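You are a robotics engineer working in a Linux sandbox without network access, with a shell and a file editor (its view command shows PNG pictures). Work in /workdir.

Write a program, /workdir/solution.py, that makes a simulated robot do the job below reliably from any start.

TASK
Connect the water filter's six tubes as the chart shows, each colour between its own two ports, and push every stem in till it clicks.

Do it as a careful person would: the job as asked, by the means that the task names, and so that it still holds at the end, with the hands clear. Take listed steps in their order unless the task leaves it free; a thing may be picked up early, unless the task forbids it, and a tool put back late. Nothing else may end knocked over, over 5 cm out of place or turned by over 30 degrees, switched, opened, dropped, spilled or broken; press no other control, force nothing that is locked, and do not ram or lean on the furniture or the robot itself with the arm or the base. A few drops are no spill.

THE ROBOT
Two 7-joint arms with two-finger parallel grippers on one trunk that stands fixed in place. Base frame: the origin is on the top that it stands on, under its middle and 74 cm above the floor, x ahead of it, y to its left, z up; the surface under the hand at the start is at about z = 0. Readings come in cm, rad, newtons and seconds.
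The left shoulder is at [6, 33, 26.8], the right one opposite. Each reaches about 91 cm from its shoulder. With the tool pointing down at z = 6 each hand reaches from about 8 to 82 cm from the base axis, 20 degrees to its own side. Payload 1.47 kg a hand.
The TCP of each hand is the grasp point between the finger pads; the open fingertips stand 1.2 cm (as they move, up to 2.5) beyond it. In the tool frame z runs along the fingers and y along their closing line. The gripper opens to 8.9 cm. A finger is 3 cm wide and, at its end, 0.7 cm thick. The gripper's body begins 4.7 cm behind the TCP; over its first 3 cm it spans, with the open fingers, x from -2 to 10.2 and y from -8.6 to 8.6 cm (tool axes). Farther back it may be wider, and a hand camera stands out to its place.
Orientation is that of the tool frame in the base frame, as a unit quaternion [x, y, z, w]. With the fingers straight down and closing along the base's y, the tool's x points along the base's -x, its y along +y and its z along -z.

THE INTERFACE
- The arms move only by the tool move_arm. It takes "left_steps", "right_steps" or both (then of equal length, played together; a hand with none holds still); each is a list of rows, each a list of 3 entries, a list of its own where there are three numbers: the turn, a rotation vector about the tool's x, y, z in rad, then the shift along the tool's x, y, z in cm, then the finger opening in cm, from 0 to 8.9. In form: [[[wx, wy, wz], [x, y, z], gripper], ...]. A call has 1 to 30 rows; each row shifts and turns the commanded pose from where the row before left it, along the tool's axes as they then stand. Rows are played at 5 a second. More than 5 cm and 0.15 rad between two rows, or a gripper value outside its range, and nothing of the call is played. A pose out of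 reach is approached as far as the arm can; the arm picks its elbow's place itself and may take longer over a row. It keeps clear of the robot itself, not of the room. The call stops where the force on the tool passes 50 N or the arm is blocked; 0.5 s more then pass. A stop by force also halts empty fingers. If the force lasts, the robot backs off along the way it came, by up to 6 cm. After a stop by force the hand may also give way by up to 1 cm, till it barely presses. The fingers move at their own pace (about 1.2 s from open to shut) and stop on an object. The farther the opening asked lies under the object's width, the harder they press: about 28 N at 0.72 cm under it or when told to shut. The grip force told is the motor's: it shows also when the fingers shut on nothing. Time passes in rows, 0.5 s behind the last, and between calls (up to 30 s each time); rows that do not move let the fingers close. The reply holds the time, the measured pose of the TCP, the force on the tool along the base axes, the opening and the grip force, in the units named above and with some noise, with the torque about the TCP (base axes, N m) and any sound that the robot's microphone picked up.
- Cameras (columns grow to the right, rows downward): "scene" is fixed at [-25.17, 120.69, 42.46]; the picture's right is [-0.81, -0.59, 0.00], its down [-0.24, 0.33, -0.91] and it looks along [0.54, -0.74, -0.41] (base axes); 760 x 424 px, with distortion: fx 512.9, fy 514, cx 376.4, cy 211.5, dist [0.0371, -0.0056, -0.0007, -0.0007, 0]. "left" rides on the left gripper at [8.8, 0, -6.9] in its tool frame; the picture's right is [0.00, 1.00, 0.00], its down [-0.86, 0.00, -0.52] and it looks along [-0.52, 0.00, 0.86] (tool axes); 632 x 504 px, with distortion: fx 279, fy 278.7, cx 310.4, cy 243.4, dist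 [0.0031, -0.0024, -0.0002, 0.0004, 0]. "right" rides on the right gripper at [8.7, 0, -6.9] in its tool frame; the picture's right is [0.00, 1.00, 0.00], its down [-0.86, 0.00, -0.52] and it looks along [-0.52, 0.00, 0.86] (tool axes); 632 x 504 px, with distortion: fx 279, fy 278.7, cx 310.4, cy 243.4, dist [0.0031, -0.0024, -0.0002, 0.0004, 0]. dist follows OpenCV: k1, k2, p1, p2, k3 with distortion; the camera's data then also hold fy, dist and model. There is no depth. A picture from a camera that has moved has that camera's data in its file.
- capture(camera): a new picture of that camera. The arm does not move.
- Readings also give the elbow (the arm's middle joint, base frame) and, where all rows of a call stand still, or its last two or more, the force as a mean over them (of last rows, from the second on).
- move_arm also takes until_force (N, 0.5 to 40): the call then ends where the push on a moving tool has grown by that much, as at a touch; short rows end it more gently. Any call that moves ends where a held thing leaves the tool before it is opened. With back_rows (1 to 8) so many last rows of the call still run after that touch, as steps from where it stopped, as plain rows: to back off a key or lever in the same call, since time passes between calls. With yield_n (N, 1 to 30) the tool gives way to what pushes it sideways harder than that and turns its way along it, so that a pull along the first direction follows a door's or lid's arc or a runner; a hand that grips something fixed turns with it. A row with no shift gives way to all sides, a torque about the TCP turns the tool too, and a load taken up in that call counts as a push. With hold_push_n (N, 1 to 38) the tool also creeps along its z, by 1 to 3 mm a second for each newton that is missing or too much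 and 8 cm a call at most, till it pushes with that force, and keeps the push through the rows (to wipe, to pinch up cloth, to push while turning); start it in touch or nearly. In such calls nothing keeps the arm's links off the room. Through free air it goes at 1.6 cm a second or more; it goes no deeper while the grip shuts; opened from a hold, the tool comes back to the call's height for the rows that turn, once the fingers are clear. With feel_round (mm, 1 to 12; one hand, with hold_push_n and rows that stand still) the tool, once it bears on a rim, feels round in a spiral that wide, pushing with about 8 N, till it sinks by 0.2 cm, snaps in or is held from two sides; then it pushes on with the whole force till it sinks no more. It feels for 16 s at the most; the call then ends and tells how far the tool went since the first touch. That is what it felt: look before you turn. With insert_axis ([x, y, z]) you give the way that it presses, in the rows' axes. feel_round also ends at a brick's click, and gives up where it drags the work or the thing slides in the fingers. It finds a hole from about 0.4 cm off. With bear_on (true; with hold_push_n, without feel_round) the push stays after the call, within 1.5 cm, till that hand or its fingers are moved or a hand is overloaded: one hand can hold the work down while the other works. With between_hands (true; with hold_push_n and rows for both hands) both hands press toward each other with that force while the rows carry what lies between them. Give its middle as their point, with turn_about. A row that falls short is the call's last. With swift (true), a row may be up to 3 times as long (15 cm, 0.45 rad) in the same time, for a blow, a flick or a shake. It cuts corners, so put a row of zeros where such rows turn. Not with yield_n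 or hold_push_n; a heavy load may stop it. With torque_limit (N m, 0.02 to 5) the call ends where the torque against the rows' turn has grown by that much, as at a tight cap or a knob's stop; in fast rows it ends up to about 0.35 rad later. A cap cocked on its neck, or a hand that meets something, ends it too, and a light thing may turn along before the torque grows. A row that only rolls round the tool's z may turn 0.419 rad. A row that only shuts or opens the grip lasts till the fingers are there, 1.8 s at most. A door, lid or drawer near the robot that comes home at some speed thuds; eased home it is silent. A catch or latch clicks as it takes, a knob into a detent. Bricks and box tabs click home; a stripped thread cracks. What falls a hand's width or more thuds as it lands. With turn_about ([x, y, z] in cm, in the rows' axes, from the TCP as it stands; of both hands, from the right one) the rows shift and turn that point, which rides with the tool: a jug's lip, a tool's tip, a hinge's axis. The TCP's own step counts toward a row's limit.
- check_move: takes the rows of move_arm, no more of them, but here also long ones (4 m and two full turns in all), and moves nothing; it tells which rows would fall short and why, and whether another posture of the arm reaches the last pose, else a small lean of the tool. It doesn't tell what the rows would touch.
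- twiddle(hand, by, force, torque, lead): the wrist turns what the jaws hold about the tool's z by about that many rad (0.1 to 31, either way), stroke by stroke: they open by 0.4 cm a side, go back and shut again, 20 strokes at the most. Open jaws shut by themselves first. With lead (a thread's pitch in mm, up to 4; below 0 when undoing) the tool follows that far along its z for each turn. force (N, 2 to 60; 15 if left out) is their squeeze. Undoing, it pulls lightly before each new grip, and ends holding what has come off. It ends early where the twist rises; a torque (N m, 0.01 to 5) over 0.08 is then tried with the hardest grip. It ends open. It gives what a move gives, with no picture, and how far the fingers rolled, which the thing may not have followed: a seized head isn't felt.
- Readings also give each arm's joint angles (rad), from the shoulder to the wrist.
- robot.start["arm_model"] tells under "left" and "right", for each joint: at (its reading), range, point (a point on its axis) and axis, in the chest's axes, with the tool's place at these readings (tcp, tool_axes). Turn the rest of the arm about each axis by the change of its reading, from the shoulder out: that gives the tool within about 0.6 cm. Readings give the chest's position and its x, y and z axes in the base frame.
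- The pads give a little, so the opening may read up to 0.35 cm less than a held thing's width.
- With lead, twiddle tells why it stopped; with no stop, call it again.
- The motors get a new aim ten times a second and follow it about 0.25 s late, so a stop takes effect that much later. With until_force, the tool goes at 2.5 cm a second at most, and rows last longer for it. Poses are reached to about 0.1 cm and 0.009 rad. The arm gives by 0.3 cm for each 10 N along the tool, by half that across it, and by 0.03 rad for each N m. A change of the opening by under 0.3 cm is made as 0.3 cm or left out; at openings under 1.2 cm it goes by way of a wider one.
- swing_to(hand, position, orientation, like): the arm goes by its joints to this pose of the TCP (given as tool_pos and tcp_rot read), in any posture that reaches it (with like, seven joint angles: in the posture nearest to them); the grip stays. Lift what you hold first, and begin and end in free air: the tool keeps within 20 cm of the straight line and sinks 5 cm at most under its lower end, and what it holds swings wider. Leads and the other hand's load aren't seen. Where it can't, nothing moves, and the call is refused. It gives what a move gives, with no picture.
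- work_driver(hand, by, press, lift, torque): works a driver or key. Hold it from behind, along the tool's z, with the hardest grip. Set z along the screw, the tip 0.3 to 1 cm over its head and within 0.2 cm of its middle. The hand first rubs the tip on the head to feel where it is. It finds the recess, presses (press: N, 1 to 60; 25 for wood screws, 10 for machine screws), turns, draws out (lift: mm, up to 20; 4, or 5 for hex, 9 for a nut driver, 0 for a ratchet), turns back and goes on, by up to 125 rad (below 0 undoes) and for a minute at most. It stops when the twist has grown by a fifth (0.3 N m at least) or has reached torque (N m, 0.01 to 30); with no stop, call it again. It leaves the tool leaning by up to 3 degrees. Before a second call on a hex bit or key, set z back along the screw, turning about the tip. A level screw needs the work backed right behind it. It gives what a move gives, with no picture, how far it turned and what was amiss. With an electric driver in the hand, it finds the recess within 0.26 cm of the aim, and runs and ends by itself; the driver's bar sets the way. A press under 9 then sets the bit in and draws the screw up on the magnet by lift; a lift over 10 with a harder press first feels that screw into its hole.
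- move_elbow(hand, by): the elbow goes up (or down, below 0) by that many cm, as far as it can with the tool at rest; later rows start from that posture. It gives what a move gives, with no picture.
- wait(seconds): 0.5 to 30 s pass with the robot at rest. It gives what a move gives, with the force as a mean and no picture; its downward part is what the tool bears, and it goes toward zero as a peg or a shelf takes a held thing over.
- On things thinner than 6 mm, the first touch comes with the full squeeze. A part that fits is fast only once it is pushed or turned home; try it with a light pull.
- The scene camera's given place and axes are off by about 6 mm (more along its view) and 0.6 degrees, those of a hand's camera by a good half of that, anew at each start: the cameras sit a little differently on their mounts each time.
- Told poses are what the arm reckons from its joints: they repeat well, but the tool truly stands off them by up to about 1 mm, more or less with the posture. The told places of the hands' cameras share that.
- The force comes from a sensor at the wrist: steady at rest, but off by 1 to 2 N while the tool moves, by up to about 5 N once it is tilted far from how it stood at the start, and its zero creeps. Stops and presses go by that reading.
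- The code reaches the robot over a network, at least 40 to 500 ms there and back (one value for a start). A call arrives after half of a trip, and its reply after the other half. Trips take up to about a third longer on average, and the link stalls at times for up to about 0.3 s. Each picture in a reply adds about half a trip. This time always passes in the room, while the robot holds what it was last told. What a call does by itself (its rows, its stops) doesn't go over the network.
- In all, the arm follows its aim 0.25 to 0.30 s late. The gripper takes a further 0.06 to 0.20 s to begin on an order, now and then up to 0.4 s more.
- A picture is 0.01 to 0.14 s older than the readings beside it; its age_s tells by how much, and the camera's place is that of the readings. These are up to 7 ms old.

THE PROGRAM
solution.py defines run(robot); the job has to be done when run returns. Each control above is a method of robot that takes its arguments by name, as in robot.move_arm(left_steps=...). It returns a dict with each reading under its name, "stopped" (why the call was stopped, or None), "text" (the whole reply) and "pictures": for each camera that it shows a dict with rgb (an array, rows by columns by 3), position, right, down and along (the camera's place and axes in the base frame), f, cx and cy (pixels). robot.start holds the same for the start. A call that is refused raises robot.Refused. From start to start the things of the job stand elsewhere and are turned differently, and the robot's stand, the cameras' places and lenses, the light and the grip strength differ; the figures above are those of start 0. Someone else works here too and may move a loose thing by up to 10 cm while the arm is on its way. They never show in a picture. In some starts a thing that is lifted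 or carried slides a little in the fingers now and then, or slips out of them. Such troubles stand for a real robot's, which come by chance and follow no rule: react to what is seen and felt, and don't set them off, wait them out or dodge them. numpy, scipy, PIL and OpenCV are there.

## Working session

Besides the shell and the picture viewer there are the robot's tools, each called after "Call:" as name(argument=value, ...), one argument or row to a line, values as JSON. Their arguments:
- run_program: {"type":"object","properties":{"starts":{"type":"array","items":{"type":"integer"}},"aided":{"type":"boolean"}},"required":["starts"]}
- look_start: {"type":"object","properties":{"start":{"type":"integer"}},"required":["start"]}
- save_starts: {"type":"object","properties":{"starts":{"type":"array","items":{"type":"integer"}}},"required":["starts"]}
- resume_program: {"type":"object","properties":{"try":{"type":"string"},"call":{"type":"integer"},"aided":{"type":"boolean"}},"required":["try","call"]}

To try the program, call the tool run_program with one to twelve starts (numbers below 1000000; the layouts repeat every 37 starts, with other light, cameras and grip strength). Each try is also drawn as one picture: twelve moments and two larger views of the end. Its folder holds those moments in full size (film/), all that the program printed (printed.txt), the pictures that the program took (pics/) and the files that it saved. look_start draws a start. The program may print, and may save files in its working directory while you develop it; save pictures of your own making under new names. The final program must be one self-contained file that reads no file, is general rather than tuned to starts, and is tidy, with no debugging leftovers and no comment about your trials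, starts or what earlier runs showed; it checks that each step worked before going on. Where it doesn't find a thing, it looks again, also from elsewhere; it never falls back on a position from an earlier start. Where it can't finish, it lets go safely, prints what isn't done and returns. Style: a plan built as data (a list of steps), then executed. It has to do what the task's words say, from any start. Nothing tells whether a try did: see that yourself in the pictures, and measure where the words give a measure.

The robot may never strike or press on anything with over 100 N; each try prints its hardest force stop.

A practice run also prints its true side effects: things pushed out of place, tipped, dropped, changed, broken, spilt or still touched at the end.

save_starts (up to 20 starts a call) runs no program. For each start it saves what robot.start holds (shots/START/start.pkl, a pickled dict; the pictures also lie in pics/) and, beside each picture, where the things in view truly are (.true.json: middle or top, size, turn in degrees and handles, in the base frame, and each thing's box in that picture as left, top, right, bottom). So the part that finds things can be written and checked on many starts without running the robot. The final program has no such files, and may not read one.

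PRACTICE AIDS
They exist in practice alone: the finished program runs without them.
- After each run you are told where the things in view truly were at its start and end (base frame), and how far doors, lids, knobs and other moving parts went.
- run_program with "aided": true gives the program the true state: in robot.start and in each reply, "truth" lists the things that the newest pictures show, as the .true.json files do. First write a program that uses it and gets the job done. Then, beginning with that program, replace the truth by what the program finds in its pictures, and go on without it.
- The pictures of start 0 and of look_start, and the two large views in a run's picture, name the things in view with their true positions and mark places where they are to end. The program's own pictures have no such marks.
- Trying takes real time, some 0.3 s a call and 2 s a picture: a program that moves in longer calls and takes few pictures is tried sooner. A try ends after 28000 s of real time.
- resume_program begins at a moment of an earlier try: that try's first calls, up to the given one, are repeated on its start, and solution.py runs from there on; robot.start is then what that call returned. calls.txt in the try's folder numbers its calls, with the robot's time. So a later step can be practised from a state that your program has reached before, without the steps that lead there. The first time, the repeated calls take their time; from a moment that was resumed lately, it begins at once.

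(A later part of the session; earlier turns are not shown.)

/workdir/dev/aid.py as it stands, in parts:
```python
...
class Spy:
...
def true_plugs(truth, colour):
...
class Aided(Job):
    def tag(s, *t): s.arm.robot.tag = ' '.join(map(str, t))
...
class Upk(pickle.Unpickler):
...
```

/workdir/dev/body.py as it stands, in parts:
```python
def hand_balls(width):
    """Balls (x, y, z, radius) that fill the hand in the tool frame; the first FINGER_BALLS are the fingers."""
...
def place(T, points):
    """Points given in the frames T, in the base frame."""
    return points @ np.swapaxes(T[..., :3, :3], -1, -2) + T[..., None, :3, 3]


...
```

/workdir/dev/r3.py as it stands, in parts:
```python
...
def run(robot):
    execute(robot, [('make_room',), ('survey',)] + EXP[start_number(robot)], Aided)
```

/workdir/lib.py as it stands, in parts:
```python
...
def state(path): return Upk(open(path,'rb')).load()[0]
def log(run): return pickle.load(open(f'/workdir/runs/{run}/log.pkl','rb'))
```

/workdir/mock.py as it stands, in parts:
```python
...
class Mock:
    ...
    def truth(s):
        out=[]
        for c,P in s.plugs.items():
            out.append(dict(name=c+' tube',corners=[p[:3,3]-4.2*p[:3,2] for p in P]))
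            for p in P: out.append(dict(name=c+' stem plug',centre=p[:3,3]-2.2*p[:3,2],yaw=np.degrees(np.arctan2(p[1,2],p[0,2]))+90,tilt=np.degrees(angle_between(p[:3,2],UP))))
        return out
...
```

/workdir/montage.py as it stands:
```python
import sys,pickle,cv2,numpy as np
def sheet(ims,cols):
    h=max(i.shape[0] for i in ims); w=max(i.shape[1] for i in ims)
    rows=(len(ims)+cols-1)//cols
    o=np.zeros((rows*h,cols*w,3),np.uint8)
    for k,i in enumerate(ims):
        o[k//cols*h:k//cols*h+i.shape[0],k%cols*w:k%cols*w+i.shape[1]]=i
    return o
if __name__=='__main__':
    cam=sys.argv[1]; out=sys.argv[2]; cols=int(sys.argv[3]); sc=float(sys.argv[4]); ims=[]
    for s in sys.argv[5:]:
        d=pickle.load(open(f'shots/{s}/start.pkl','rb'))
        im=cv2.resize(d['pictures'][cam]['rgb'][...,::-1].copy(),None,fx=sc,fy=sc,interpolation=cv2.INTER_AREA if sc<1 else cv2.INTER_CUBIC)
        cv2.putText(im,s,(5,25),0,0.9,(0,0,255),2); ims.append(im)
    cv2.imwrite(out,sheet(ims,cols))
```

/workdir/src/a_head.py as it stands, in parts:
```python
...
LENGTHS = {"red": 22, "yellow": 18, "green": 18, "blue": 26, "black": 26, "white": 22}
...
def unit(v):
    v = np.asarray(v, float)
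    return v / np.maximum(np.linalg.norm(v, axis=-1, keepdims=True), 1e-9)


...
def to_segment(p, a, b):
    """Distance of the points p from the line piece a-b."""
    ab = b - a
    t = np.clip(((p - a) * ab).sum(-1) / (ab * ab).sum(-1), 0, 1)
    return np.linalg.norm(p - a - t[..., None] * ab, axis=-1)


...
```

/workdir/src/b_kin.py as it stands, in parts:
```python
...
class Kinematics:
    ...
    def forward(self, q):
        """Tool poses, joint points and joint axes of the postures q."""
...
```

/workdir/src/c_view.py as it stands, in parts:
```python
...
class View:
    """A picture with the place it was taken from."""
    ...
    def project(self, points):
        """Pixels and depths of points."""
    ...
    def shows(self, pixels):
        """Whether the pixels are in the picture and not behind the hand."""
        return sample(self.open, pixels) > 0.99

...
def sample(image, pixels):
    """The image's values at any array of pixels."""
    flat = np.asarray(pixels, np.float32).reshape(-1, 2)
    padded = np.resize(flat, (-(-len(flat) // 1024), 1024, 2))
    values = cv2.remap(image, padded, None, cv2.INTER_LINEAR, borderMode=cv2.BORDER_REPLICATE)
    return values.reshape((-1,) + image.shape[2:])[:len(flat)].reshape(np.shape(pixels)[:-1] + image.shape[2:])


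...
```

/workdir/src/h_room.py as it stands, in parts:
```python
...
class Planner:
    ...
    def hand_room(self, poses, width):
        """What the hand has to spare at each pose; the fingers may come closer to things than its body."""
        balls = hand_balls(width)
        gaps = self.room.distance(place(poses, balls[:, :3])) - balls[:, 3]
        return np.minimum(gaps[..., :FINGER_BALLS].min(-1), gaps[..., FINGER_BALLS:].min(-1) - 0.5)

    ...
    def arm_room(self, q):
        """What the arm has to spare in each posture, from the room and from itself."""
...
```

```bash
cd /workdir; cat mock.py lib.py sh.py; ls runs; ls runs/015_start4 runs/015_start4/pics | head -80; cat runs/015_start4/notes.txt | cut -c1-260
```

```text
from lib import *
import json
class Mock:
    class Refused(Exception): pass
    def __init__(s,n):
        s.start=pickle.load(open(f'/workdir/shots/{n}/start.pkl','rb')); s.K=Kinematics(s.start); s.T=tool_of(s.start); s.q=np.array(s.start['left_joint angles']); s.w=8.9; s.clock=0
        s.mount=np.linalg.inv(s.T)@camera_pose(s.start['pictures']['left']); th={}
        for c in ('right','scene','left'):
            for t in json.load(open(glob.glob(f'/workdir/shots/{n}/pics/*{c}.true.json')[0]))['things']:
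                if 'corners' in t: th[t['name'].split()[0]]=np.array(t['corners'])
        s.plugs={}
        for c,k in th.items():
            a=k[0]; b=k[np.argmax(np.linalg.norm(k-a,axis=1))]; d=unit(b-a); s.plugs[c]=[frame(a-4.2*d,-d,UP),frame(b+4.2*d,d,UP)]
        s.held=None; s.job=None
    def truth(s):
        out=[]
        for c,P in s.plugs.items():
            out.append(dict(name=c+' tube',corners=[p[:3,3]-4.2*p[:3,2] for p in P]))
            for p in P: out.append(dict(name=c+' stem plug',centre=p[:3,3]-2.2*p[:3,2],yaw=np.degrees(np.arctan2(p[1,2],p[0,2]))+90,tilt=np.degrees(angle_between(p[:3,2],UP))))
        return out
    def reply(s,**k):
        if s.held: c,i,H=s.held; s.plugs[c][i]=s.T@H
        r=dict(s.start); r.update({'left_tool_pos':s.T[:3,3],'left_tcp_rot':Rot.from_matrix(s.T[:3,:3]).as_quat(),'left_joint angles':s.q,'left_width':s.w,'stopped':None,'text':'','clock':s.clock,'truth':s.truth()}); r.pop('pictures'); r.update(k); return r
    def move_arm(s,left_steps=(),right_steps=(),**k):
        s.clock+=0.2*len(left_steps)+0.8; heard=None
        for w,d,g in left_steps:
            assert np.linalg.norm(d)<=5 and np.linalg.norm(w)<=.15
            s.T=s.T@pose(rotation(w),d); q,ok=s.K.solve(s.T[None],s.q[None],8,0.05); s.q=q[0]
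            if g==0 and s.w>1.5:
                s.w=0
                for c,P in s.plugs.items():
                    for i,p in enumerate(P):
                        if np.linalg.norm(p[:3,3]-3*p[:3,2]-(s.T@[0,0,2,1])[:3])<2: s.held=(c,i,np.linalg.inv(s.T)@p); s.w=1.39
            elif g>0:
                s.w=g
                if s.held:
                    c,i,H=s.held; s.held=None; p=s.plugs[c][i]; o=s.plugs[c][1-i]
                    if o[2,3]<3 and p[2,3]>4:
                        b=rear(p); away=-unit(p[:3,0]*[1,1,0]); d=unit(0.8*away-0.6*UP)
                        s.plugs[c][1-i]=frame(b+UP*22.4,UP,away) if LENGTHS[c]<20 else frame(b+away*(LENGTHS[c]-2)+UP*(26-LENGTHS[c]+.5),d,UP)
        if s.held and 4<(s.T@s.held[2])[2,3]<4.75: heard='snap'
        return s.reply(heard=heard)
    def swing_to(s,hand,position,orientation,like):
        s.clock+=0.9+1.1*np.abs(np.array(like)-s.q).max(); s.T=pose(Rot.from_quat(orientation).as_matrix(),position); s.q=np.array(like); return s.reply()
    def wait(s,seconds): s.clock+=seconds+.3; return s.reply()
    def capture(s,camera):
        p=dict(s.start['pictures']['left']); C=s.T@s.mount; p.update(position=C[:3,3],right=C[:3,0],down=C[:3,1],along=C[:3,2]); return dict(pictures={camera:p},truth=s.truth())
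def find_board(v): return np.array([31.2,48,0,0.])
def calibrate(V,r): return board_pose(*r),np.eye(4)
import lib; lib.find_board=find_board; lib.calibrate=calibrate; lib.find_chart=lambda v,b: chart_pose(*np.array([46,47,0.]))
if __name__=='__main__':
    exec(open('/workdir/'+sys.argv[1]).read(),lib.__dict__); os.makedirs('/tmp/m',exist_ok=True); os.chdir('/tmp/m')
    for n in sys.argv[2:]: print('#####',n); lib.run(Mock(int(n)))
import glob,pickle,sys,time,os
for _f in sorted(glob.glob('/workdir/src/[a-y]_*.py')): exec(compile(open(_f).read(),_f,'exec'))
np.set_printoptions(precision=2,suppress=True,linewidth=200)
from montage import sheet
def tool_of(r): return pose(Rot.from_quat(r['left_tcp_rot']).as_matrix(), r['left_tool_pos'])
def survey(run):
    s=int(run.split('start')[1]); st=pickle.load(open(f'/workdir/shots/{s}/start.pkl','rb'))
    mount=np.linalg.inv(tool_of(st))@camera_pose(st['pictures']['left'])
    V=[];truth=[]
    for name,k,r in pickle.load(open(f'/workdir/runs/{run}/log.pkl','rb')):
        if name!='capture': last=r
        else: V.append(View(r['pictures']['left'],last['left_width'],mount,np.eye(4))); truth.append(r['truth']); V[-1].pic=r['pictures']['left']
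    return V,mount,truth
exec(open('/workdir/dev/aid.py').read().split('class Spy')[0])
def az(v): return int(round(np.degrees(np.arctan2(v[1],v[0]))))
def lean(h): return int(round(np.degrees(np.arctan2(h[0,2],h[2,2]))))
_src=open('/workdir/dev/aid.py').read(); exec(_src[_src.index('class Spy'):])
def state(path): return Upk(open(path,'rb')).load()[0]
def log(run): return pickle.load(open(f'/workdir/runs/{run}/log.pkl','rb'))
#!/usr/bin/env python3
# sh.py out cols scale files... (file[:x0,y0,x1,y1])
import sys,cv2,os
from montage import sheet
out,cols,sc=sys.argv[1],int(sys.argv[2]),float(sys.argv[3]); ims=[]
for f in sys.argv[4:]:
    f,*c=f.split(':'); im=cv2.imread(f)
    if c: x0,y0,x1,y1=map(int,c[0].split(',')); im=im[y0:y1,x0:x1]
    im=cv2.resize(im,None,fx=sc,fy=sc,interpolation=cv2.INTER_AREA if sc<1 else cv2.INTER_CUBIC)
    cv2.putText(im,os.path.basename(f)[:-4],(3,14),0,0.5,(0,0,255),1); ims.append(im)
cv2.imwrite(out,sheet(ims,cols))
003_start0
004_start0
005_start0
006_start0
007_start0
008_start0
009_start0
010_start1
010_start20
010_start3
010_start31
011_start0
012_start0
013_start0
014_start0
015_start0
015_start1
015_start10
015_start13
015_start2
015_start4
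015_start5
015_start8
015_start9
runs/015_start4:
calls.txt
film
film.png
log.pkl
notes.txt
pics
printed.txt
solution.py
state122.pkl
state2.pkl
state23.pkl
state73.pkl

runs/015_start4/pics:
000_left.json
000_left.png
000_right.json
000_right.png
000_scene.json
000_scene.png
006_left.json
006_left.png
010_left.json
010_left.png
014_left.json
014_left.png
018_left.json
018_left.png
021_left.json
021_left.png
025_left.json
025_left.png
028_left.json
028_left.png
032_left.json
032_left.png
035_left.json
035_left.png
039_left.json
039_left.png
042_left.json
042_left.png
046_left.json
046_left.png
049_left.json
049_left.png
055_left.json
055_left.png
064_left.json
064_left.png
086_left.json
086_left.png
089_left.json
089_left.png
093_left.json
093_left.png
096_left.json
096_left.png
100_left.json
100_left.png
103_left.json
103_left.png
107_left.json
107_left.png
110_left.json
110_left.png
117_left.json
117_left.png
129_left.json
129_left.png
142_left.json
142_left.png
146_left.json
146_left.png
== make_room at call 0 clock 0.00 real 0.00
== survey at call 2 clock 5.00 real 9.05
== first_end black drain membrane waste at call 23 clock 38.40 real 87.48
first black drain 1.18 <[0.72 0.   4.72] z az0 pol34 x az0> <[10.   78.48  0.7 ] z az178 pol90 x az-2> <[42.17 27.45  4.64] z az-173 pol180 x az-105> [-0.87  0.69 -0.17  1.88 -0.75  1.26  2.57] [ 2.16 -0.44 -1.61  2.46 -1.09  1.25 -0.55]
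   closer 67.40 <[10.   78.48  0.7 ] z az178 pol90 x az88>
  in hand 46 tip [ 0.02 -0.03 -0.05] ang [ 0.05 -0.1 ] F [-0.13  0.01  0.01] [-0.01 -0.02  0.01] w 1.39 q [-0.83  0.69 -0.22  1.89 -0.72  1.24  2.55] t 79.10
  in hand 53 tip [-0.06 -0.   -0.02] ang [-3.15  0.12] F [ 0.27  0.13 -0.62] [-0.01  0.06  0.05] w 1.39 q [ 1.95 -0.33 -1.4   2.46 -0.96  1.22 -0.66] t 92.50
  probe [0. 0. 0.] -> [ 0.07  0.05 -0.02] False [0.  0.2 0.1]
  probe [-0.04 -0.16  0.04] -> [-0.07 -0.23 -0.  ] False [0.  0.2 0.4]
  probe [-0.08  0.    0.09] -> [-0.07  0.03  0.  ] False [0.  0.6 0.3]
  probe [0.08 0.32 0.01] -> [ 0.04  0.29 -0.57] False [0.2 0.4 0.4]
  push 0.63 [-1.27  0.58  3.83]  1.39
  push 0.82 [-1.17  0.5   3.73]  1.39
  push 0.92 [-1.15 -0.28  6.83]  1.39
  push 1.02 [-0.7   1.03 11.14]  1.39
  push 1.11 [-2.91  0.69 13.56]  1.39
  push 1.41 [-0.21  0.42 12.14]  1.39
HEARD 68 snap
  push 1.59 [-1.87 -0.83 12.04] snap 1.39
  in hand 70 tip [-0.04  0.04  0.04] ang [-1.79  0.29] F [ 0.6 -1.5  4.3] [ 0.15 -0.07 -0.02] w 1.39 q [ 2.18 -0.26 -1.66  2.48 -0.97  1.11 -0.62] t 123.10
  plugs <[42.18 27.42  4.6 ] z az-102 pol178 x az-90> <[42.91 51.25  6.78] z az93 pol127 x az3>
== second_end black membrane waste drain at call 73 clock 126.90 real 330.15
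   free 131.00 <[42.18 27.42  4.6 ] z az-102 pol178 x az-90> <[42.91 51.25  6.78] z az93 pol127 x az3>
   free 134.90 <[42.18 27.42  4.6 ] z az-102 pol178 x az-90> <[42.91 51.25  6.78] z az93 pol127 x az3>
   free 138.80 <[42.18 27.42  4.6 ] z az-102 pol178 x az-90> <[42.91 51.25  6.78] z az93 pol127 x az3>
   closer 151.70 <[42.91 51.25  6.78] z az93 pol127 x az3>
second black membrane waste 0.62 <[1.74 0.   4.47] z az0 pol32 x az0> <[42.91 51.25  6.78] z az93 pol127 x az49> <[44.74 46.26  4.64] z az43 pol180 x az60> -0.19 [ 1.73 -0.59 -1.77  2.21 -0.99  1.4   1.74] [ 1.54 -1.02 -1.79  1.94 -0.57  1.43  1.1 ]
  in hand 97 tip [ 0.   -0.05 -0.06] ang [ 0.14 -1.63] F [-0.09 -0.06 -0.25] [0.03 0.02 0.01] w 1.39 q [ 1.73 -0.6  -1.77  2.21 -0.99  1.41  1.74] t 163.00
  in hand 108 tip [0.03 0.07 0.02] ang [-1.45  1.07] F [-0.37 -0.44 -0.77] [ 0.02 -0.03  0.02] w 1.39 q [ 1.53 -0.96 -1.75  1.92 -0.5   1.47  1.08] t 173.20
  probe [0. 0. 0.] -> [-0.01 -0.05 -0.63] False [-0.4 -0.7 -1.2]
  push 0.64 [-1.6  -1.92  3.1 ]  1.39
  push 0.82 [-1.31 -0.29  3.33]  1.39
  push 1.03 [-1.57 -0.51  5.2 ]  1.39
  push 1.11 [-1.52 -1.38  7.38]  1.39
  push 1.24 [-2.19 -1.58 10.06]  1.39
  push 1.45 [-0.89 -0.55  9.1 ]  1.39
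HEARD 117 snap
  push 1.63 [-1.11 -0.39 10.04] snap 1.39
  in hand 119 tip [0.03 0.06 0.01] ang [-1.22  0.96] F [ 1.  -1.3  3.2] [-0.1   0.    0.04] w 1.39 q [ 1.55 -0.99 -1.81  1.94 -0.54  1.41  1.07] t 190.80
  plugs <[42.22 27.58  4.6 ] z az78 pol178 x az-90> <[44.81 46.22  4.6 ] z az-85 pol178 x az-90>
```

View /workdir/start0/pics/000_scene.png

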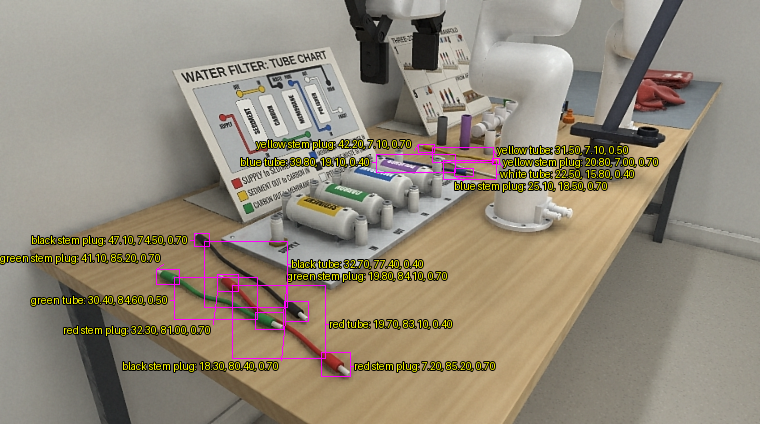

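```bash
cd /workdir; python3 - <<'E'
from lib import *
for r in ['015_start4','015_start13','015_start2','015_start5','015_start9','015_start1','015_start8']:
    L=log(r); fs=sorted(glob.glob(f'runs/{r}/pics/*_left.png'))[1:]
    caps=[e for e in L if e[1]=='capture']
    print(r,len(caps),len(fs),[(os.path.basename(f)[:3],e[2]['tag']) for e,f in zip(caps,fs) if e[2]['tag']])
E
cd runs/015_start4/pics; python3 /workdir/sh.py /workdir/v/a.png 3 0.8 042_left.png 046_left.png 049_left.png 055_left.png 064_left.png 086_left.png 093_left.png 096_left.png 100_left.png 2>&1 || (cd /workdir; python3 sh.py v/a.png 3 0.8 runs/015_start4/pics/{042,046,049,055,064,086,093,096,100}_left.png)
```

```text
015_start4 27 27 [('032', 'before drain'), ('035', 'before drain'), ('039', 'before drain'), ('042', 'zone black'), ('046', 'close black'), ('049', 'close black'), ('055', 'held black'), ('064', 'held black'), ('086', 'held black'), ('089', 'left black'), ('093', 'after black drain'), ('096', 'after black drain'), ('100', 'after black drain'), ('103', 'close black'), ('107', 'close black'), ('110', 'close black'), ('117', 'held black'), ('129', 'held black'), ('142', 'held black'), ('146', 'left black')]
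015_start13 25 25 [('032', 'before carbon in'), ('035', 'before carbon in'), ('039', 'before carbon in'), ('042', 'zone yellow'), ('047', 'close yellow'), ('052', 'close yellow'), ('058', 'held yellow'), ('067', 'held yellow'), ('082', 'held yellow'), ('085', 'left yellow'), ('089', 'after yellow carbon in'), ('092', 'after yellow carbon in'), ('096', 'after yellow carbon in'), ('100', 'close yellow'), ('105', 'close yellow'), ('108', 'close yellow'), ('114', 'held yellow'), ('127', 'held yellow')]
015_start2 23 23 [('032', 'before polisher in'), ('036', 'before polisher in'), ('039', 'before polisher in'), ('044', 'zone blue'), ('048', 'close blue'), ('053', 'close blue'), ('061', 'held blue'), ('070', 'held blue'), ('086', 'held blue'), ('090', 'left blue'), ('093', 'after blue polisher in'), ('097', 'after blue polisher in'), ('100', 'after blue polisher in'), ('104', 'close blue'), ('107', 'close blue'), ('111', 'close blue')]
015_start5 23 23 [('033', 'before membrane in'), ('036', 'before membrane in'), ('040', 'before membrane in'), ('044', 'zone green'), ('048', 'close green'), ('052', 'close green'), ('058', 'held green'), ('067', 'held green'), ('079', 'held green'), ('083', 'left green'), ('088', 'after green membrane in'), ('091', 'after green membrane in'), ('095', 'after green membrane in'), ('099', 'close green'), ('103', 'close green'), ('107', 'close green')]
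015_start9 14 14 [('032', 'before supply'), ('036', 'before supply'), ('039', 'before supply'), ('043', 'zone red'), ('047', 'close red'), ('053', 'close red'), ('060', 'held red')]
015_start1 11 11 [('032', 'before polisher out'), ('036', 'before polisher out'), ('040', 'before polisher out'), ('043', 'zone white')]
015_start8 11 11 [('032', 'before faucet'), ('035', 'before faucet'), ('039', 'before faucet'), ('042', 'zone white')]
```

View /workdir/v/a.png

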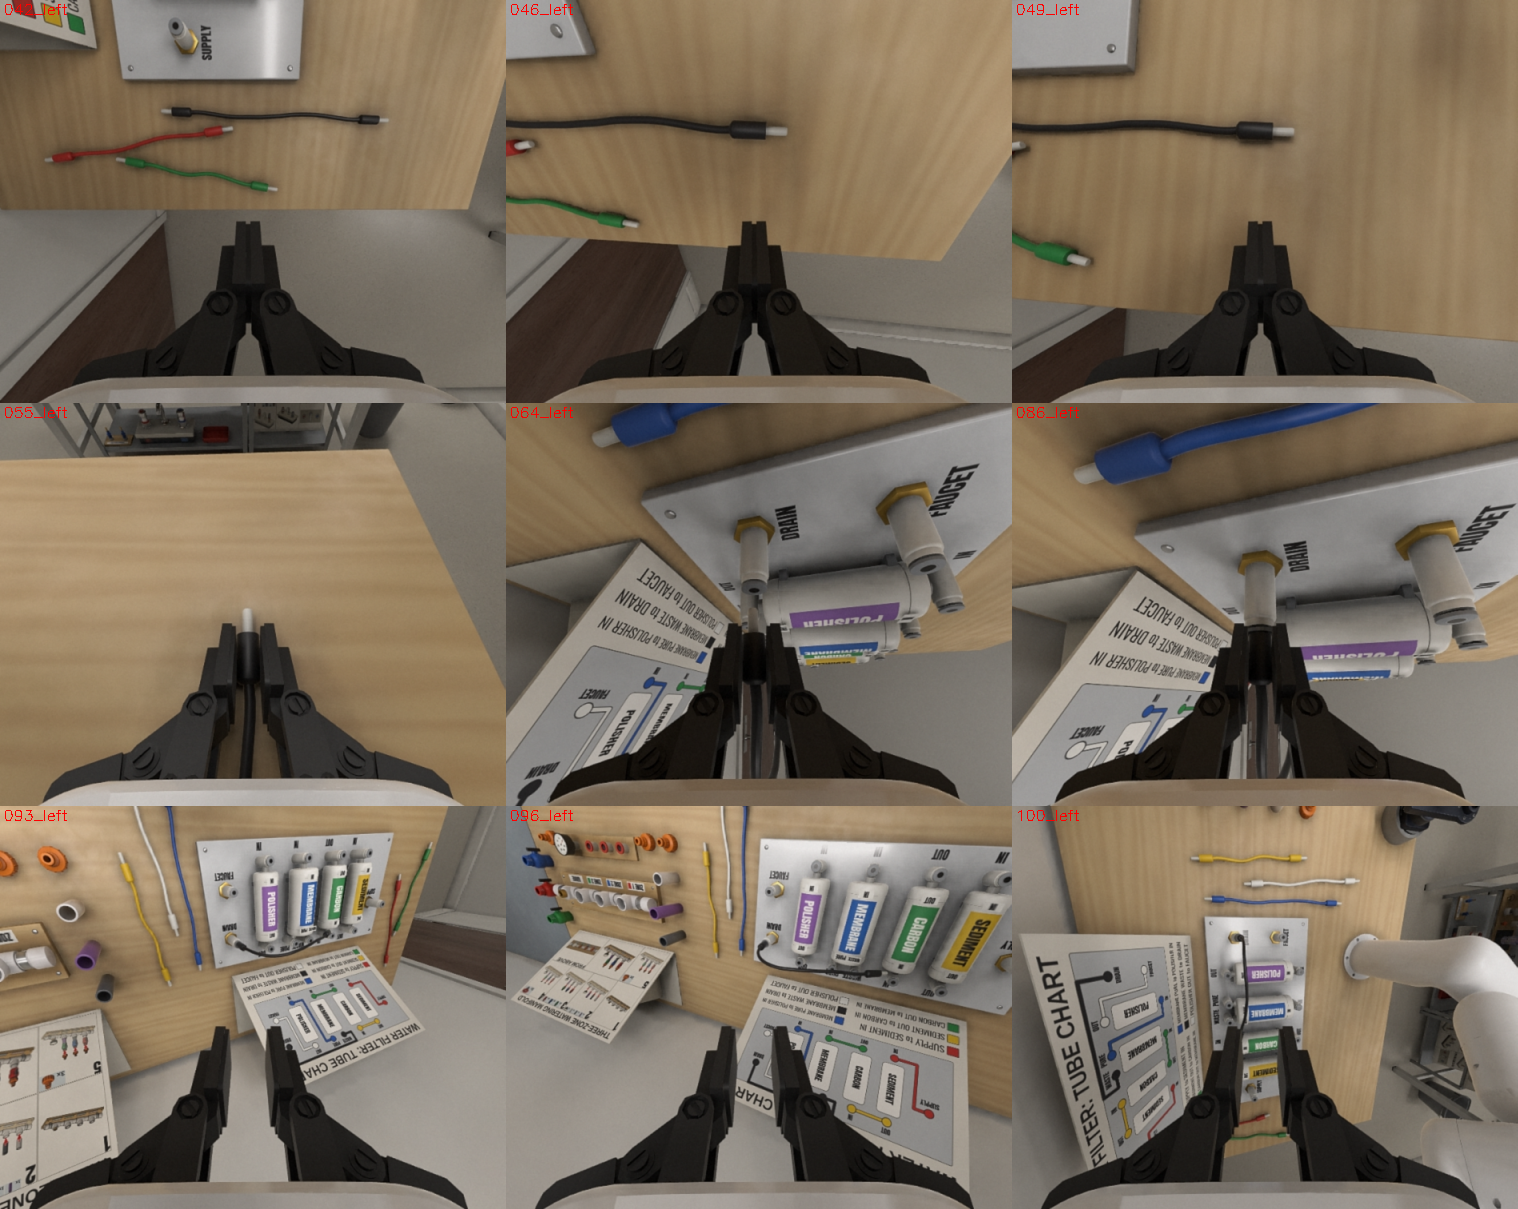

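```bash
cd /workdir; cat > t1.py <<'E'
from lib import *
for r in ['015_start5','015_start9','015_start13','015_start2','015_start4']:
    L=log(r); job=state(sorted(glob.glob(f'runs/{r}/state*.pkl'))[0]); K=job.arm.kinematics
    print(r); prev=None
    for n,name,k,rep,_ in L:
        if name=='swing_to':
            like=np.array(k['like']); q=np.array(rep['left_joint angles'])
            qq=np.linspace(prev,q,30); P=K.forward(qq)[0][:,:3,3]
            dev=to_segment(P,P[0],P[-1]+1e-6).max(); sink=min(P[0,2],P[-1,2])-P[:,2].min()
            if np.abs(q-like).max()>0.25 or dev>10 or sink>2: print('  ',n,'diff',q-like,'dev %.1f sink %.1f'%(dev,sink),'move %.1f'%np.abs(q-prev).max())
        if 'left_joint angles' in rep: prev=np.array(rep['left_joint angles'])
    print('   last',prev)
E
python3 t1.py; grep -h -B3 -A1 REFUSED runs/015_start{5,9}/notes.txt | cut -c1-330; tail -n 3 runs/015_start{5,9}/calls.txt | cut -c1-400
```

```text
015_start5
   48 diff [ 0.04  0.02 -0.01  0.   -0.02 -0.01  0.03] dev 11.8 sink 0.0 move 2.1
   last [-0.12  0.3   0.4   1.79 -0.69  2.34 -1.57]
015_start9
   39 diff [-0.02  0.    0.01  0.    0.01 -0.01  0.  ] dev 17.6 sink 0.0 move 1.5
   40 diff [ 0.02  0.02 -0.05  0.01  0.05 -0.   -0.04] dev 19.5 sink 0.0 move 1.2
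   last [-1.14  0.67 -0.23  1.15 -1.98 -1.19  1.54]
015_start13
   37 diff [ 0.03 -0.   -0.04  0.   -0.01 -0.    0.01] dev 11.4 sink 0.0 move 2.4
   40 diff [-0.03 -0.    0.01  0.    0.02 -0.01 -0.01] dev 21.9 sink 0.0 move 1.2
   41 diff [-0.03  0.    0.03 -0.   -0.   -0.    0.  ] dev 26.2 sink 0.0 move 1.3
   44 diff [-0.01 -0.03  0.01  0.   -0.02  0.01  0.02] dev 30.9 sink 2.2 move 2.4
   50 diff [ 0.01  0.   -0.01  0.   -0.   -0.    0.  ] dev 11.8 sink 0.0 move 2.1
   80 diff [ 0.05  0.01 -0.05  0.   -0.01 -0.01  0.  ] dev 34.9 sink 0.1 move 3.2
   83 diff [ 0.05 -0.   -0.03  0.01 -0.06 -0.01  0.04] dev 22.0 sink 0.0 move 1.6
   84 diff [-0.01  0.01  0.02 -0.   -0.02  0.01  0.01] dev 21.9 sink 0.0 move 1.8
   last [-1.24  0.95  0.29  1.42  0.65  1.79 -2.46]
015_start2
   27 diff [-3.78  0.65  0.81  0.04  1.05 -0.15  3.66] dev 1.6 sink 0.0 move 3.5
   40 diff [ 0.02  0.   -0.01  0.    0.02  0.   -0.03] dev 22.5 sink 0.0 move 1.2
   41 diff [-0.03 -0.01  0.02  0.   -0.    0.   -0.  ] dev 27.1 sink 0.0 move 1.3
   45 diff [-0.05 -0.    0.02  0.    0.03 -0.03 -0.  ] dev 24.3 sink 0.0 move 1.3
   46 diff [-0.02 -0.02  0.01  0.   -0.02  0.01  0.02] dev 35.7 sink 0.2 move 1.7
   77 diff [-3.78  0.65  0.82  0.04  1.05 -0.15  3.66] dev 1.5 sink 0.0 move 3.5
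   83 diff [-0.01 -0.    0.02 -0.    0.    0.   -0.  ] dev 16.0 sink 0.0 move 1.3
   93 diff [-0.07 -0.    0.07 -0.   -0.01  0.    0.01] dev 11.6 sink 0.0 move 1.0
   last [-0.67 -0.04 -0.24  2.79 -0.3   1.52  0.99]
015_start4
   42 diff [ 0.06  0.   -0.07  0.01  0.03 -0.02 -0.02] dev 49.4 sink 0.0 move 5.1
   48 diff [-0.05  0.04  0.    0.    0.04 -0.02 -0.04] dev 11.6 sink 0.0 move 3.3
   last [ 1.65 -0.97 -1.81  1.66 -0.49  1.62  1.  ]
   free 119.40 <[27.6 44.2  4.7] z az0 pol180 x az-90> <[27.68 44.62 30.5 ] z az-45 pol2 x az90>
   closer 140.10 <[27.68 44.62 30.5 ] z az-45 pol2 x az90>
second green carbon out 1.81 <[-3.13  0.    3.26] z az180 pol62 x az-180> <[27.68 44.62 30.5 ] z az-45 pol2 x az-60> <[27.66 53.    4.67] z az-87 pol180 x az60> -0.00 [ 0.58  0.48 -0.22  2.4  -0.84  2.24 -0.33] [ 1.26 -1.22 -1.88  1.83 -0.48  1.93 -2.27]
REFUSED 87 swing_to it found no way there; nothing moved
Traceback (most recent call last):
--
first red supply 0.86 <[0.72 0.   4.72] z az0 pol34 x az0> <[48.39 82.29  0.7 ] z az5 pol90 x az-175> <[34.22 68.62  4.66] z az-171 pol180 x az45> [-1.29  1.08 -0.02  1.47 -1.65 -0.91  0.73] [-0.82  0.67 -0.07  1.5  -0.01  1.56 -0.1 ]
   closer 67.00 <[48.39 82.29  0.7 ] z az5 pol90 x az-85>
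  in hand 49 tip [-0.05 -0.07 -0.04] ang [-0.26 -0.02] F [0.38 1.05 0.97] [-0.08  0.16 -0.11] w 1.40 q [-1.28  1.08 -0.03  1.48 -1.64 -0.92  0.72] t 76.00
REFUSED 51 swing_to it found no way there; nothing moved
Traceback (most recent call last):
==> runs/015_start5/calls.txt <==
84 138.9 s swing_to
85 140.1 s wait
86 140.3 s capture

==> runs/015_start9/calls.txt <==
48 76.0 s move_arm
49 76.1 s capture
50 79.1 s move_arm
```

```bash
cd /workdir; cat >> lib.py <<'E'
def pictures_of(run):
    L=log(run); fs=sorted(glob.glob(f'/workdir/runs/{run}/pics/*_left.png'),key=lambda f:int(os.path.basename(f).split('_')[0]))
    caps=[e for e in L if e[1]=='capture']; fs=fs[-len(caps):]; out={}
    for e,f in zip(caps,fs): out[e[0]]=dict(e[4]['left'],rgb=cv2.imread(f)[...,::-1].copy(),file=f)
    return L,out
def views_of(run):
    L,P=pictures_of(run); S=sorted(glob.glob(f'/workdir/runs/{run}/state*.pkl'),key=lambda f:int(f.split('state')[-1][:-4])); job=state(S[-1]); V=[]
    for n,name,k,rep,_ in L:
        if name!='capture': last=rep; continue
        v=View(P[n],last['left_width'],job.arm.mount,job.arm.correction); v.tag=k['tag']; v.n=n; v.file=P[n]['file']; v.truth={}; v.reply=last
        for t in rep.get('truth') or []: v.truth.setdefault(t['name'],[]).append(t)
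        V.append(v)
    return job,V
class Replay:
    class Refused(Exception): pass
    def __init__(s,run,first=0):
        s.L,s.P=pictures_of(run); s.L={e[0]:e for e in s.L}; s.n=first; s.start=pickle.load(open('/workdir/shots/%d/start.pkl'%(int(run.split('start')[1])%37),'rb'))
    def __getattr__(s,name):
        def call(**k):
            s.n+=1; s.asked=(name,k)
            if s.n not in s.L: raise s.Refused('not in log')
            e=s.L[s.n]; assert e[1]==name,(s.n,e[1],name)
            return dict(e[3],pictures={'left':s.P[s.n]} if s.n in s.P else {})
        return call
E
cat > t1.py <<'E'
from lib import *
import lib
lib.note=lambda *a:None
for r,f,step in [('015_start5',None,('second_end','green','carbon out','membrane in')),('015_start9',None,('first_end','red','supply','sediment in'))]:
    S=sorted(glob.glob(f'/workdir/runs/{r}/state*.pkl'),key=lambda f:int(f.split('state')[-1][:-4]))[-1]
    job,n,known=Upk(open(S,'rb')).load(); R=Replay(r,n); spy=Spy(R,n); spy.known=known; job.arm.robot=spy
    try: getattr(job,step[0])(*step[1:])
    except Trouble as e: print(e)
    print(R.n,R.asked); a=job.arm.joints; b=np.array(R.asked[1]['like']); q=np.linspace(a,b,12); T=job.arm.kinematics.forward(q)[0]
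    print(a,b); print(T[:,:3,3].T); print(job.planner.arm_room(q), job.planner.hand_room(T,1.4)); print(job.arm.kinematics.low,job.arm.kinematics.high)
E
python3 t1.py
```

```text
no free way for the arm
87 ('swing_to', {'hand': 'left', 'position': [31.225605079302344, 38.36851266664387, 25.830031487936793], 'orientation': [-0.4242999709710281, 0.2514630869859802, 0.7552426623264683, 0.431676234601228], 'like': [0.6157078891969264, 0.5739336899527949, -0.16130976979161515, 2.2212747919884785, -0.7809403309210449, 2.333010320233256, -0.3777169741600436]})
[-0.12  0.3   0.4   1.79 -0.69  2.34 -1.57] [ 0.62  0.57 -0.16  2.22 -0.78  2.33 -0.38]
[[37.21 36.79 36.33 35.81 35.27 34.7  34.11 33.52 32.93 32.34 31.78 31.23]
 [40.28 39.96 39.66 39.39 39.16 38.96 38.8  38.67 38.57 38.49 38.42 38.37]
 [32.03 30.86 29.8  28.84 28.01 27.29 26.71 26.27 25.95 25.78 25.74 25.83]]
[15.76 13.7  12.01 10.81 10.19  9.91  9.83  9.9  10.09 10.36 10.7   9.87] [7.32 5.94 5.48 5.46 5.61 5.87 6.17 6.5  5.85 4.91 4.35 3.92]
[-3.05 -2.02 -3.05 -0.05 -3.05 -1.66 -3.05] [3.05 2.06 3.05 3.16 3.05 3.11 3.05]
no free way for the arm
51 ('swing_to', {'hand': 'left', 'position': [33.37022963560553, 67.76306021154801, 37.87276326681059], 'orientation': [0.9226133877210194, 0.382158978021033, 0.04835211878726207, -0.020028103371158866], 'like': [-0.838919171146209, -0.19932930190427522, -0.06315895722540532, 1.8474305705122593, -0.0004715940765341144, 1.3891556168289807, -0.11611747870439479]})
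[-1.14  0.67 -0.23  1.15 -1.98 -1.19  1.54] [-0.84 -0.2  -0.06  1.85 -0.    1.39 -0.12]
[[44.09 47.72 49.21 48.64 46.43 43.25 39.85 36.88 34.79 33.68 33.36 33.37]
 [81.87 85.65 89.25 92.39 94.77 96.07 95.96 94.13 90.35 84.56 76.91 67.76]
 [32.61 38.43 44.45 49.69 53.34 54.92 54.31 51.84 48.13 44.   40.34 37.87]]
[18.29 18.15 18.75 20.05 21.92 24.16 26.58 26.96 27.11 26.32 24.2  22.16] [17.53 19.88 22.62 26.96 31.17 33.87 35.19 34.65 32.28 29.08 26.61 25.45]
[-3.05 -2.02 -3.05 -0.05 -3.05 -1.66 -3.05] [3.05 2.06 3.05 3.16 3.05 3.11 3.05]
```

```bash
cd /workdir; cat > t1.py <<'E'
from lib import *
def gap(K,q):
    T,pts,ax=K.forward(q[None]); B=hand_balls(2.0)[:-4]; m=place(T[0],B[:,:3])
    d=np.minimum(to_segment(m,pts[0,3],pts[0,4]),to_segment(m,pts[0,4],pts[0,5]+1e-6))-B[:,3]; return d.min(),B[d.argmin()]
out=[]
for r in sorted(glob.glob('runs/015_*')):
    r=r[5:]; L=log(r); K=state(sorted(glob.glob(f'runs/{r}/state*.pkl'))[0]).arm.kinematics
    for n,name,k,rep,_ in L:
        if name=='swing_to': q=np.array(rep['left_joint angles']); out.append((gap(K,q)[0],r,n,q,gap(K,q)[1]))
for o in sorted(out,key=lambda o:o[0])[:8]: print(o)
print(gap(K,np.array([ 0.62,0.57,-0.16,2.22,-0.78,2.33,-0.38])))
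print(K.points,K.axes,K.tool,K.at)
print(max(o[3][5] for o in out))
E
python3 t1.py; sed -n 1,60p dev/body.py | head -50
```

```text
(np.float64(5.545551677173769), '015_start5', 80, array([-0.12,  0.48,  0.07,  1.25, -0.6 ,  2.66, -1.67]), array([  0. ,   1.2, -13.2,   4. ]))
(np.float64(6.686210616776544), '015_start2', 80, array([-2.23, -1.05,  1.02,  1.16,  0.58,  2.52,  1.61]), array([  0. ,  -1.2, -13.2,   4. ]))
(np.float64(6.688469779729569), '015_start5', 81, array([-0.25,  0.52,  0.21,  1.42, -0.5 ,  2.51, -1.46]), array([  0. ,   1.2, -13.2,   4. ]))
(np.float64(6.749873648874777), '015_start8', 30, array([ 2.53, -0.93, -1.27,  0.94, -0.63,  2.56, -2.21]), array([  0. ,   1.2, -13.2,   4. ]))
(np.float64(6.751755036972147), '015_start1', 30, array([-2.36, -1.07,  0.97,  0.88,  0.86,  2.56,  1.27]), array([  0. ,  -1.2, -13.2,   4. ]))
(np.float64(6.981326571478984), '015_start2', 30, array([-2.17, -0.98,  1.1 ,  1.17,  0.52,  2.48,  1.7 ]), array([  0. ,  -1.2, -13.2,   4. ]))
(np.float64(7.620636047056655), '015_start0', 30, array([ 1.93, -0.87, -1.25,  0.97, -0.67,  2.4 , -1.24]), array([  0. ,   1.2, -13.2,   4. ]))
(np.float64(7.96567232831981), '015_start2', 77, array([-2.19, -0.87,  0.53,  1.85,  0.5 ,  2.33,  1.12]), array([  0. ,  -1.2, -13.2,   4. ]))
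(np.float64(8.665600462628785), array([  0. ,   1.2, -13.2,   4. ]))
[[ 6.02 33.   26.8 ]
 [ 6.02 33.   26.8 ]
 [ 5.61 25.71 55.18]
 [ 5.73 30.8  56.49]
 [ 6.6  65.43 62.23]
 [ 6.6  65.43 62.23]
 [ 6.8  73.04 52.54]] [[ 0.    0.   -1.  ]
 [-1.    0.06  0.  ]
 [ 0.01  0.25 -0.97]
 [-1.    0.03 -0.01]
 [-0.03 -1.    0.06]
 [-1.    0.03  0.  ]
 [ 0.   -0.    1.  ]] [[-1.   -0.   -0.    6.77]
 [-0.    1.    0.   73.06]
 [ 0.    0.   -1.   37.56]
 [ 0.    0.    0.    1.  ]] [-1.51 -0.25 -0.03  1.88 -0.01  1.51  1.6 ]
2.663
def hand_balls(width):
    """Balls (x, y, z, radius) that fill the hand in the tool frame; the first FINGER_BALLS are the fingers."""
    w = width / 2
    tip = 2.5 - 1.3 * (width / 8.9) ** 3
    balls = []
    for side in (-1, 1):
        balls += [(x, side * (w + 0.35), tip - 0.35, 0.35) for x in (-1.15, -0.4, 0.4, 1.15)]
        balls += [(x, side * (w + 0.65), tip - z, 0.65) for x in (-0.85, 0.85) for z in (1.5, 2.6, 3.8, 5.2)]
    for side in (-1, 1):
        balls += [(0, side * (w + 2.4), tip - 5.9, 1.0), (0, side * (0.75 * w + 4.7), tip - 7.4, 1.1)]
        balls += [(x, side * y, -5.8, 1.2) for x in (-1.5, 1.5) for y in (1.4, 4.1)]
        balls += [(0, side * 2.6, -7.8, 3.0), (0, side * 1.9, -10.5, 3.5), (0, side * 1.2, -13.2, 4.0)]
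        balls += [(-4.7, side * 0.8, z, 1.4) for z in (-9.4, -11.3)]
    balls += [(9.4, 0, -8.5, 2.2), (7, 0, -10.4, 0.9), (5, 0, -11.8, 0.9)]
    balls += [(0, 0, -17.3, 4.4), (0, 0, -21, 4.7), (0, 0, -25, 5.2), (0, 0, -29.5, 5.6)]
    return np.array(balls)


FINGER_BALLS = 24


def place(T, points):
    """Points given in the frames T, in the base frame."""
    return points @ np.swapaxes(T[..., :3, :3], -1, -2) + T[..., None, :3, 3]


def to_segment(p, a, b):
    """Distance of the points p from the line piece a-b."""
    ab = b - a
    t = np.clip(((p - a) * ab).sum(-1) / (ab * ab).sum(-1), 0, 1)
    return np.linalg.norm(p - a - t[..., None] * ab, axis=-1)


def to_box(p, low, high):
    """Distance of the points p from a box, below zero inside it."""
    out = np.maximum(np.asarray(low) - p, p - np.asarray(high))
    return np.linalg.norm(np.maximum(out, 0), axis=-1) + np.minimum(out.max(-1), 0)


def arm_balls(points, axes):
    """Balls along the wrist and the forearm of each posture."""
    elbow, wrist, across = points[:, 3], points[:, 5], axes[:, 5]
    centres = [wrist - 4 * across, wrist + 4 * across] + [wrist + t * (elbow - wrist) for t in (0.25, 0.5, 0.75, 1)]
    return np.stack(centres, 1), np.array([6, 6, 8, 7.5, 7.5, 9])
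```

```bash
cd /workdir; cat > t1.py <<'E'
from lib import *
runs=sorted(r[5:] for r in glob.glob('runs/015_*'))
for r in runs:
    job,V=views_of(r); v0=V[0]; B=job.room.board
    g=place(B,np.array([(x,y,1.1) for x in np.arange(-11,11,1.) for y in (-24,-23,-17,17,23,24)])); 
    px=v0.project(g)[0]; w=np.median(sample(v0.rgb,px)[v0.shows(px)],0)
    z=[v for v in V if v.tag.startswith('zone')][0]
    s='%s board %s'%(r[4:],w.astype(int))
    for c in LENGTHS:
        P=true_plugs(z.truth,c)
        if not P: continue
        pts=np.concatenate([place(p,np.array([(x,y,t) for t in (-2,-2.5,-3) for x in (-.3,0,.3) for y in (-.3,0,.3)])) for p in P]); px=z.project(pts)[0]; ok=z.shows(px)
        if ok.any() and pts[ok][:,2].max()<3: s+=' %s %s'%(c,np.median(sample(z.rgb,px)[ok],0).astype(int)); st=sample(z.rgb,z.project(place(P[0],np.array([(0,0,-.8)])))[0])[0]
    pts=np.array([(x,y,0) for x in range(15,45,3) for y in ((76,80,84,88) if z.eye[1]>48 else (6,10,14,18))],float); px=z.project(pts)[0]
    s+=' stem %s wood %s'%(st.astype(int),np.median(sample(z.rgb,px)[z.shows(px)],0).astype(int))
    print(s)
ims=[]
for r in runs:
    job,V=views_of(r); ims.append([v for v in V if v.tag.startswith('zone')][0].rgb[:330,:,::-1].astype(np.uint8))
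cv2.imwrite('v/a.png',sheet(ims,3))
E
python3 t1.py
```

```text
start0 board [159 158 156] yellow [191 153  40] blue [ 39  64 116] stem [188 183 174] wood [160 138 104]
start1 board [206 202 206] yellow [227 181  57] blue [ 53  84 152] stem [195 186 180] wood [186 156 125]
start10 board [161 163 164] red [135  44  39] green [41 95 51] black [27 25 23] stem [163 160 153] wood [131 109  83]
start13 board [186 187 188] yellow [194 158  47] blue [ 52  85 156] stem [191 187 177] wood [167 147 111]
start2 board [195 197 199] yellow [198 163  51] blue [ 49  80 147] stem [129 111  88] wood [171 148 113]
start4 board [159 158 157] red [113  32  27] green [37 84 43] black [33 31 30] stem [160 155 146] wood [131 108  78]
start5 board [195 178 164] red [170  52  42] green [ 55 108  54] black [69 60 55] white [101  82  62] stem [125 106  85] wood [166 127  87]
start8 board [169 167 155] yellow [211 169  46] blue [ 62  90 145] white [233 227 206] stem [228 221 198] wood [190 164 118]
start9 board [180 183 187] red [156  51  47] green [ 49 113  62] black [51 48 43] stem [208 206 201] wood [163 141 113]
```

View /workdir/v/a.png

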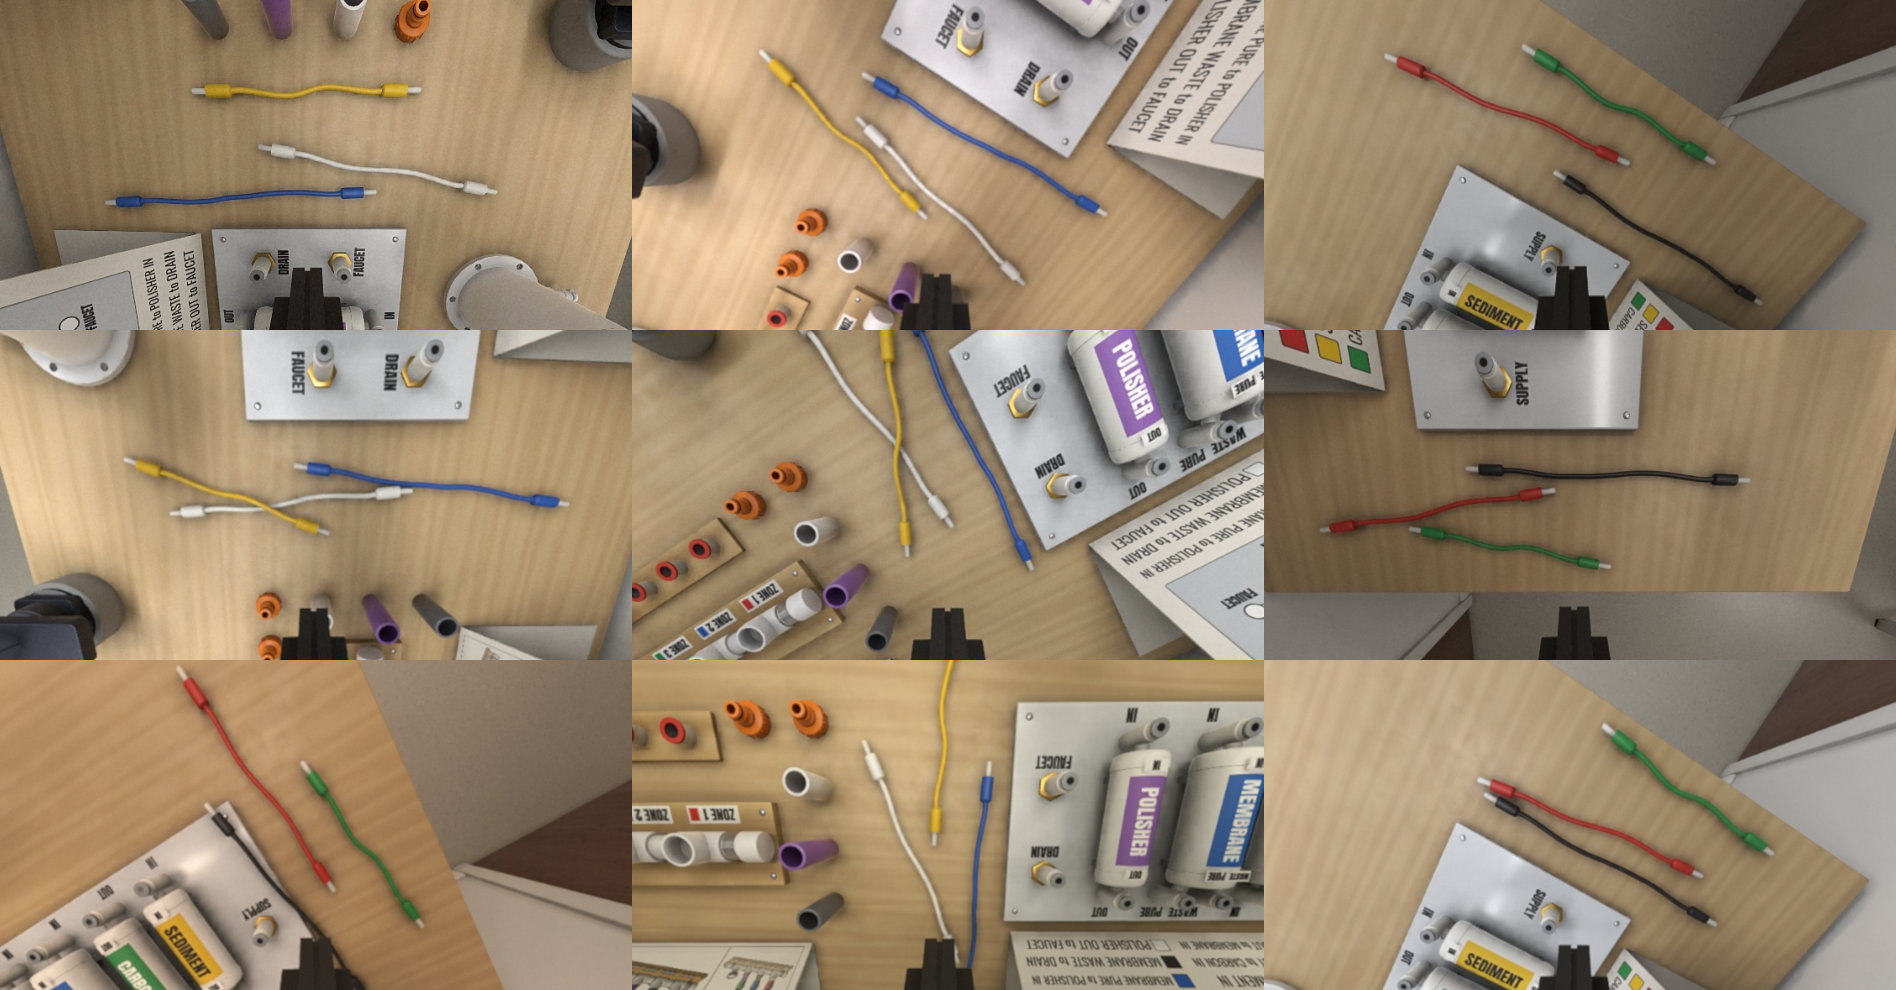

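```bash
cd /workdir; cat > t1.py <<'E'
from lib import *
ims=[]
for r in ['015_start4','015_start13','015_start2','015_start5','015_start9']:
    job,V=views_of(r)
    for v in V:
        if v.tag.split()[:1] in (['close'],['held']):
            c=v.tag.split()[1]; P=true_plugs(v.truth,c)
            if not P: continue
            p=min(P,key=lambda p:np.linalg.norm(v.project(p[:3,3])[0]-[310,170]))
            w=unit(p[:3,3]-2*p[:3,2]-v.eye); a=p[:3,2]; e=unit(np.cross(a,w)); ax=np.cross(w,e); k=abs(ax@a)
            s,t=np.meshgrid(np.arange(-6,1.01,0.025),np.arange(-1.6,1.61,0.025))
            g=p[:3,3]+s[...,None]*a+t[...,None]*e
            im=np.clip(sample(v.rgb,v.project(g)[0])*1.25,0,255)[...,::-1].astype(np.uint8).copy()
            for q in (0,-1.6,-3.7,-4.4): x=int((q+6)/.025); im[:12,x]=(0,0,255); im[-12:,x]=(0,0,255)
            im[64,:8]=im[64,-8:]=(0,0,255)
            cv2.putText(im,'%s %s %.2f'%(r[9:],v.tag[0],a@w),(3,25),0,0.45,(255,0,255),1); ims.append(im)
cv2.imwrite('v/a.png',sheet(ims,6))
E
python3 t1.py
```

```text
(no output)
```

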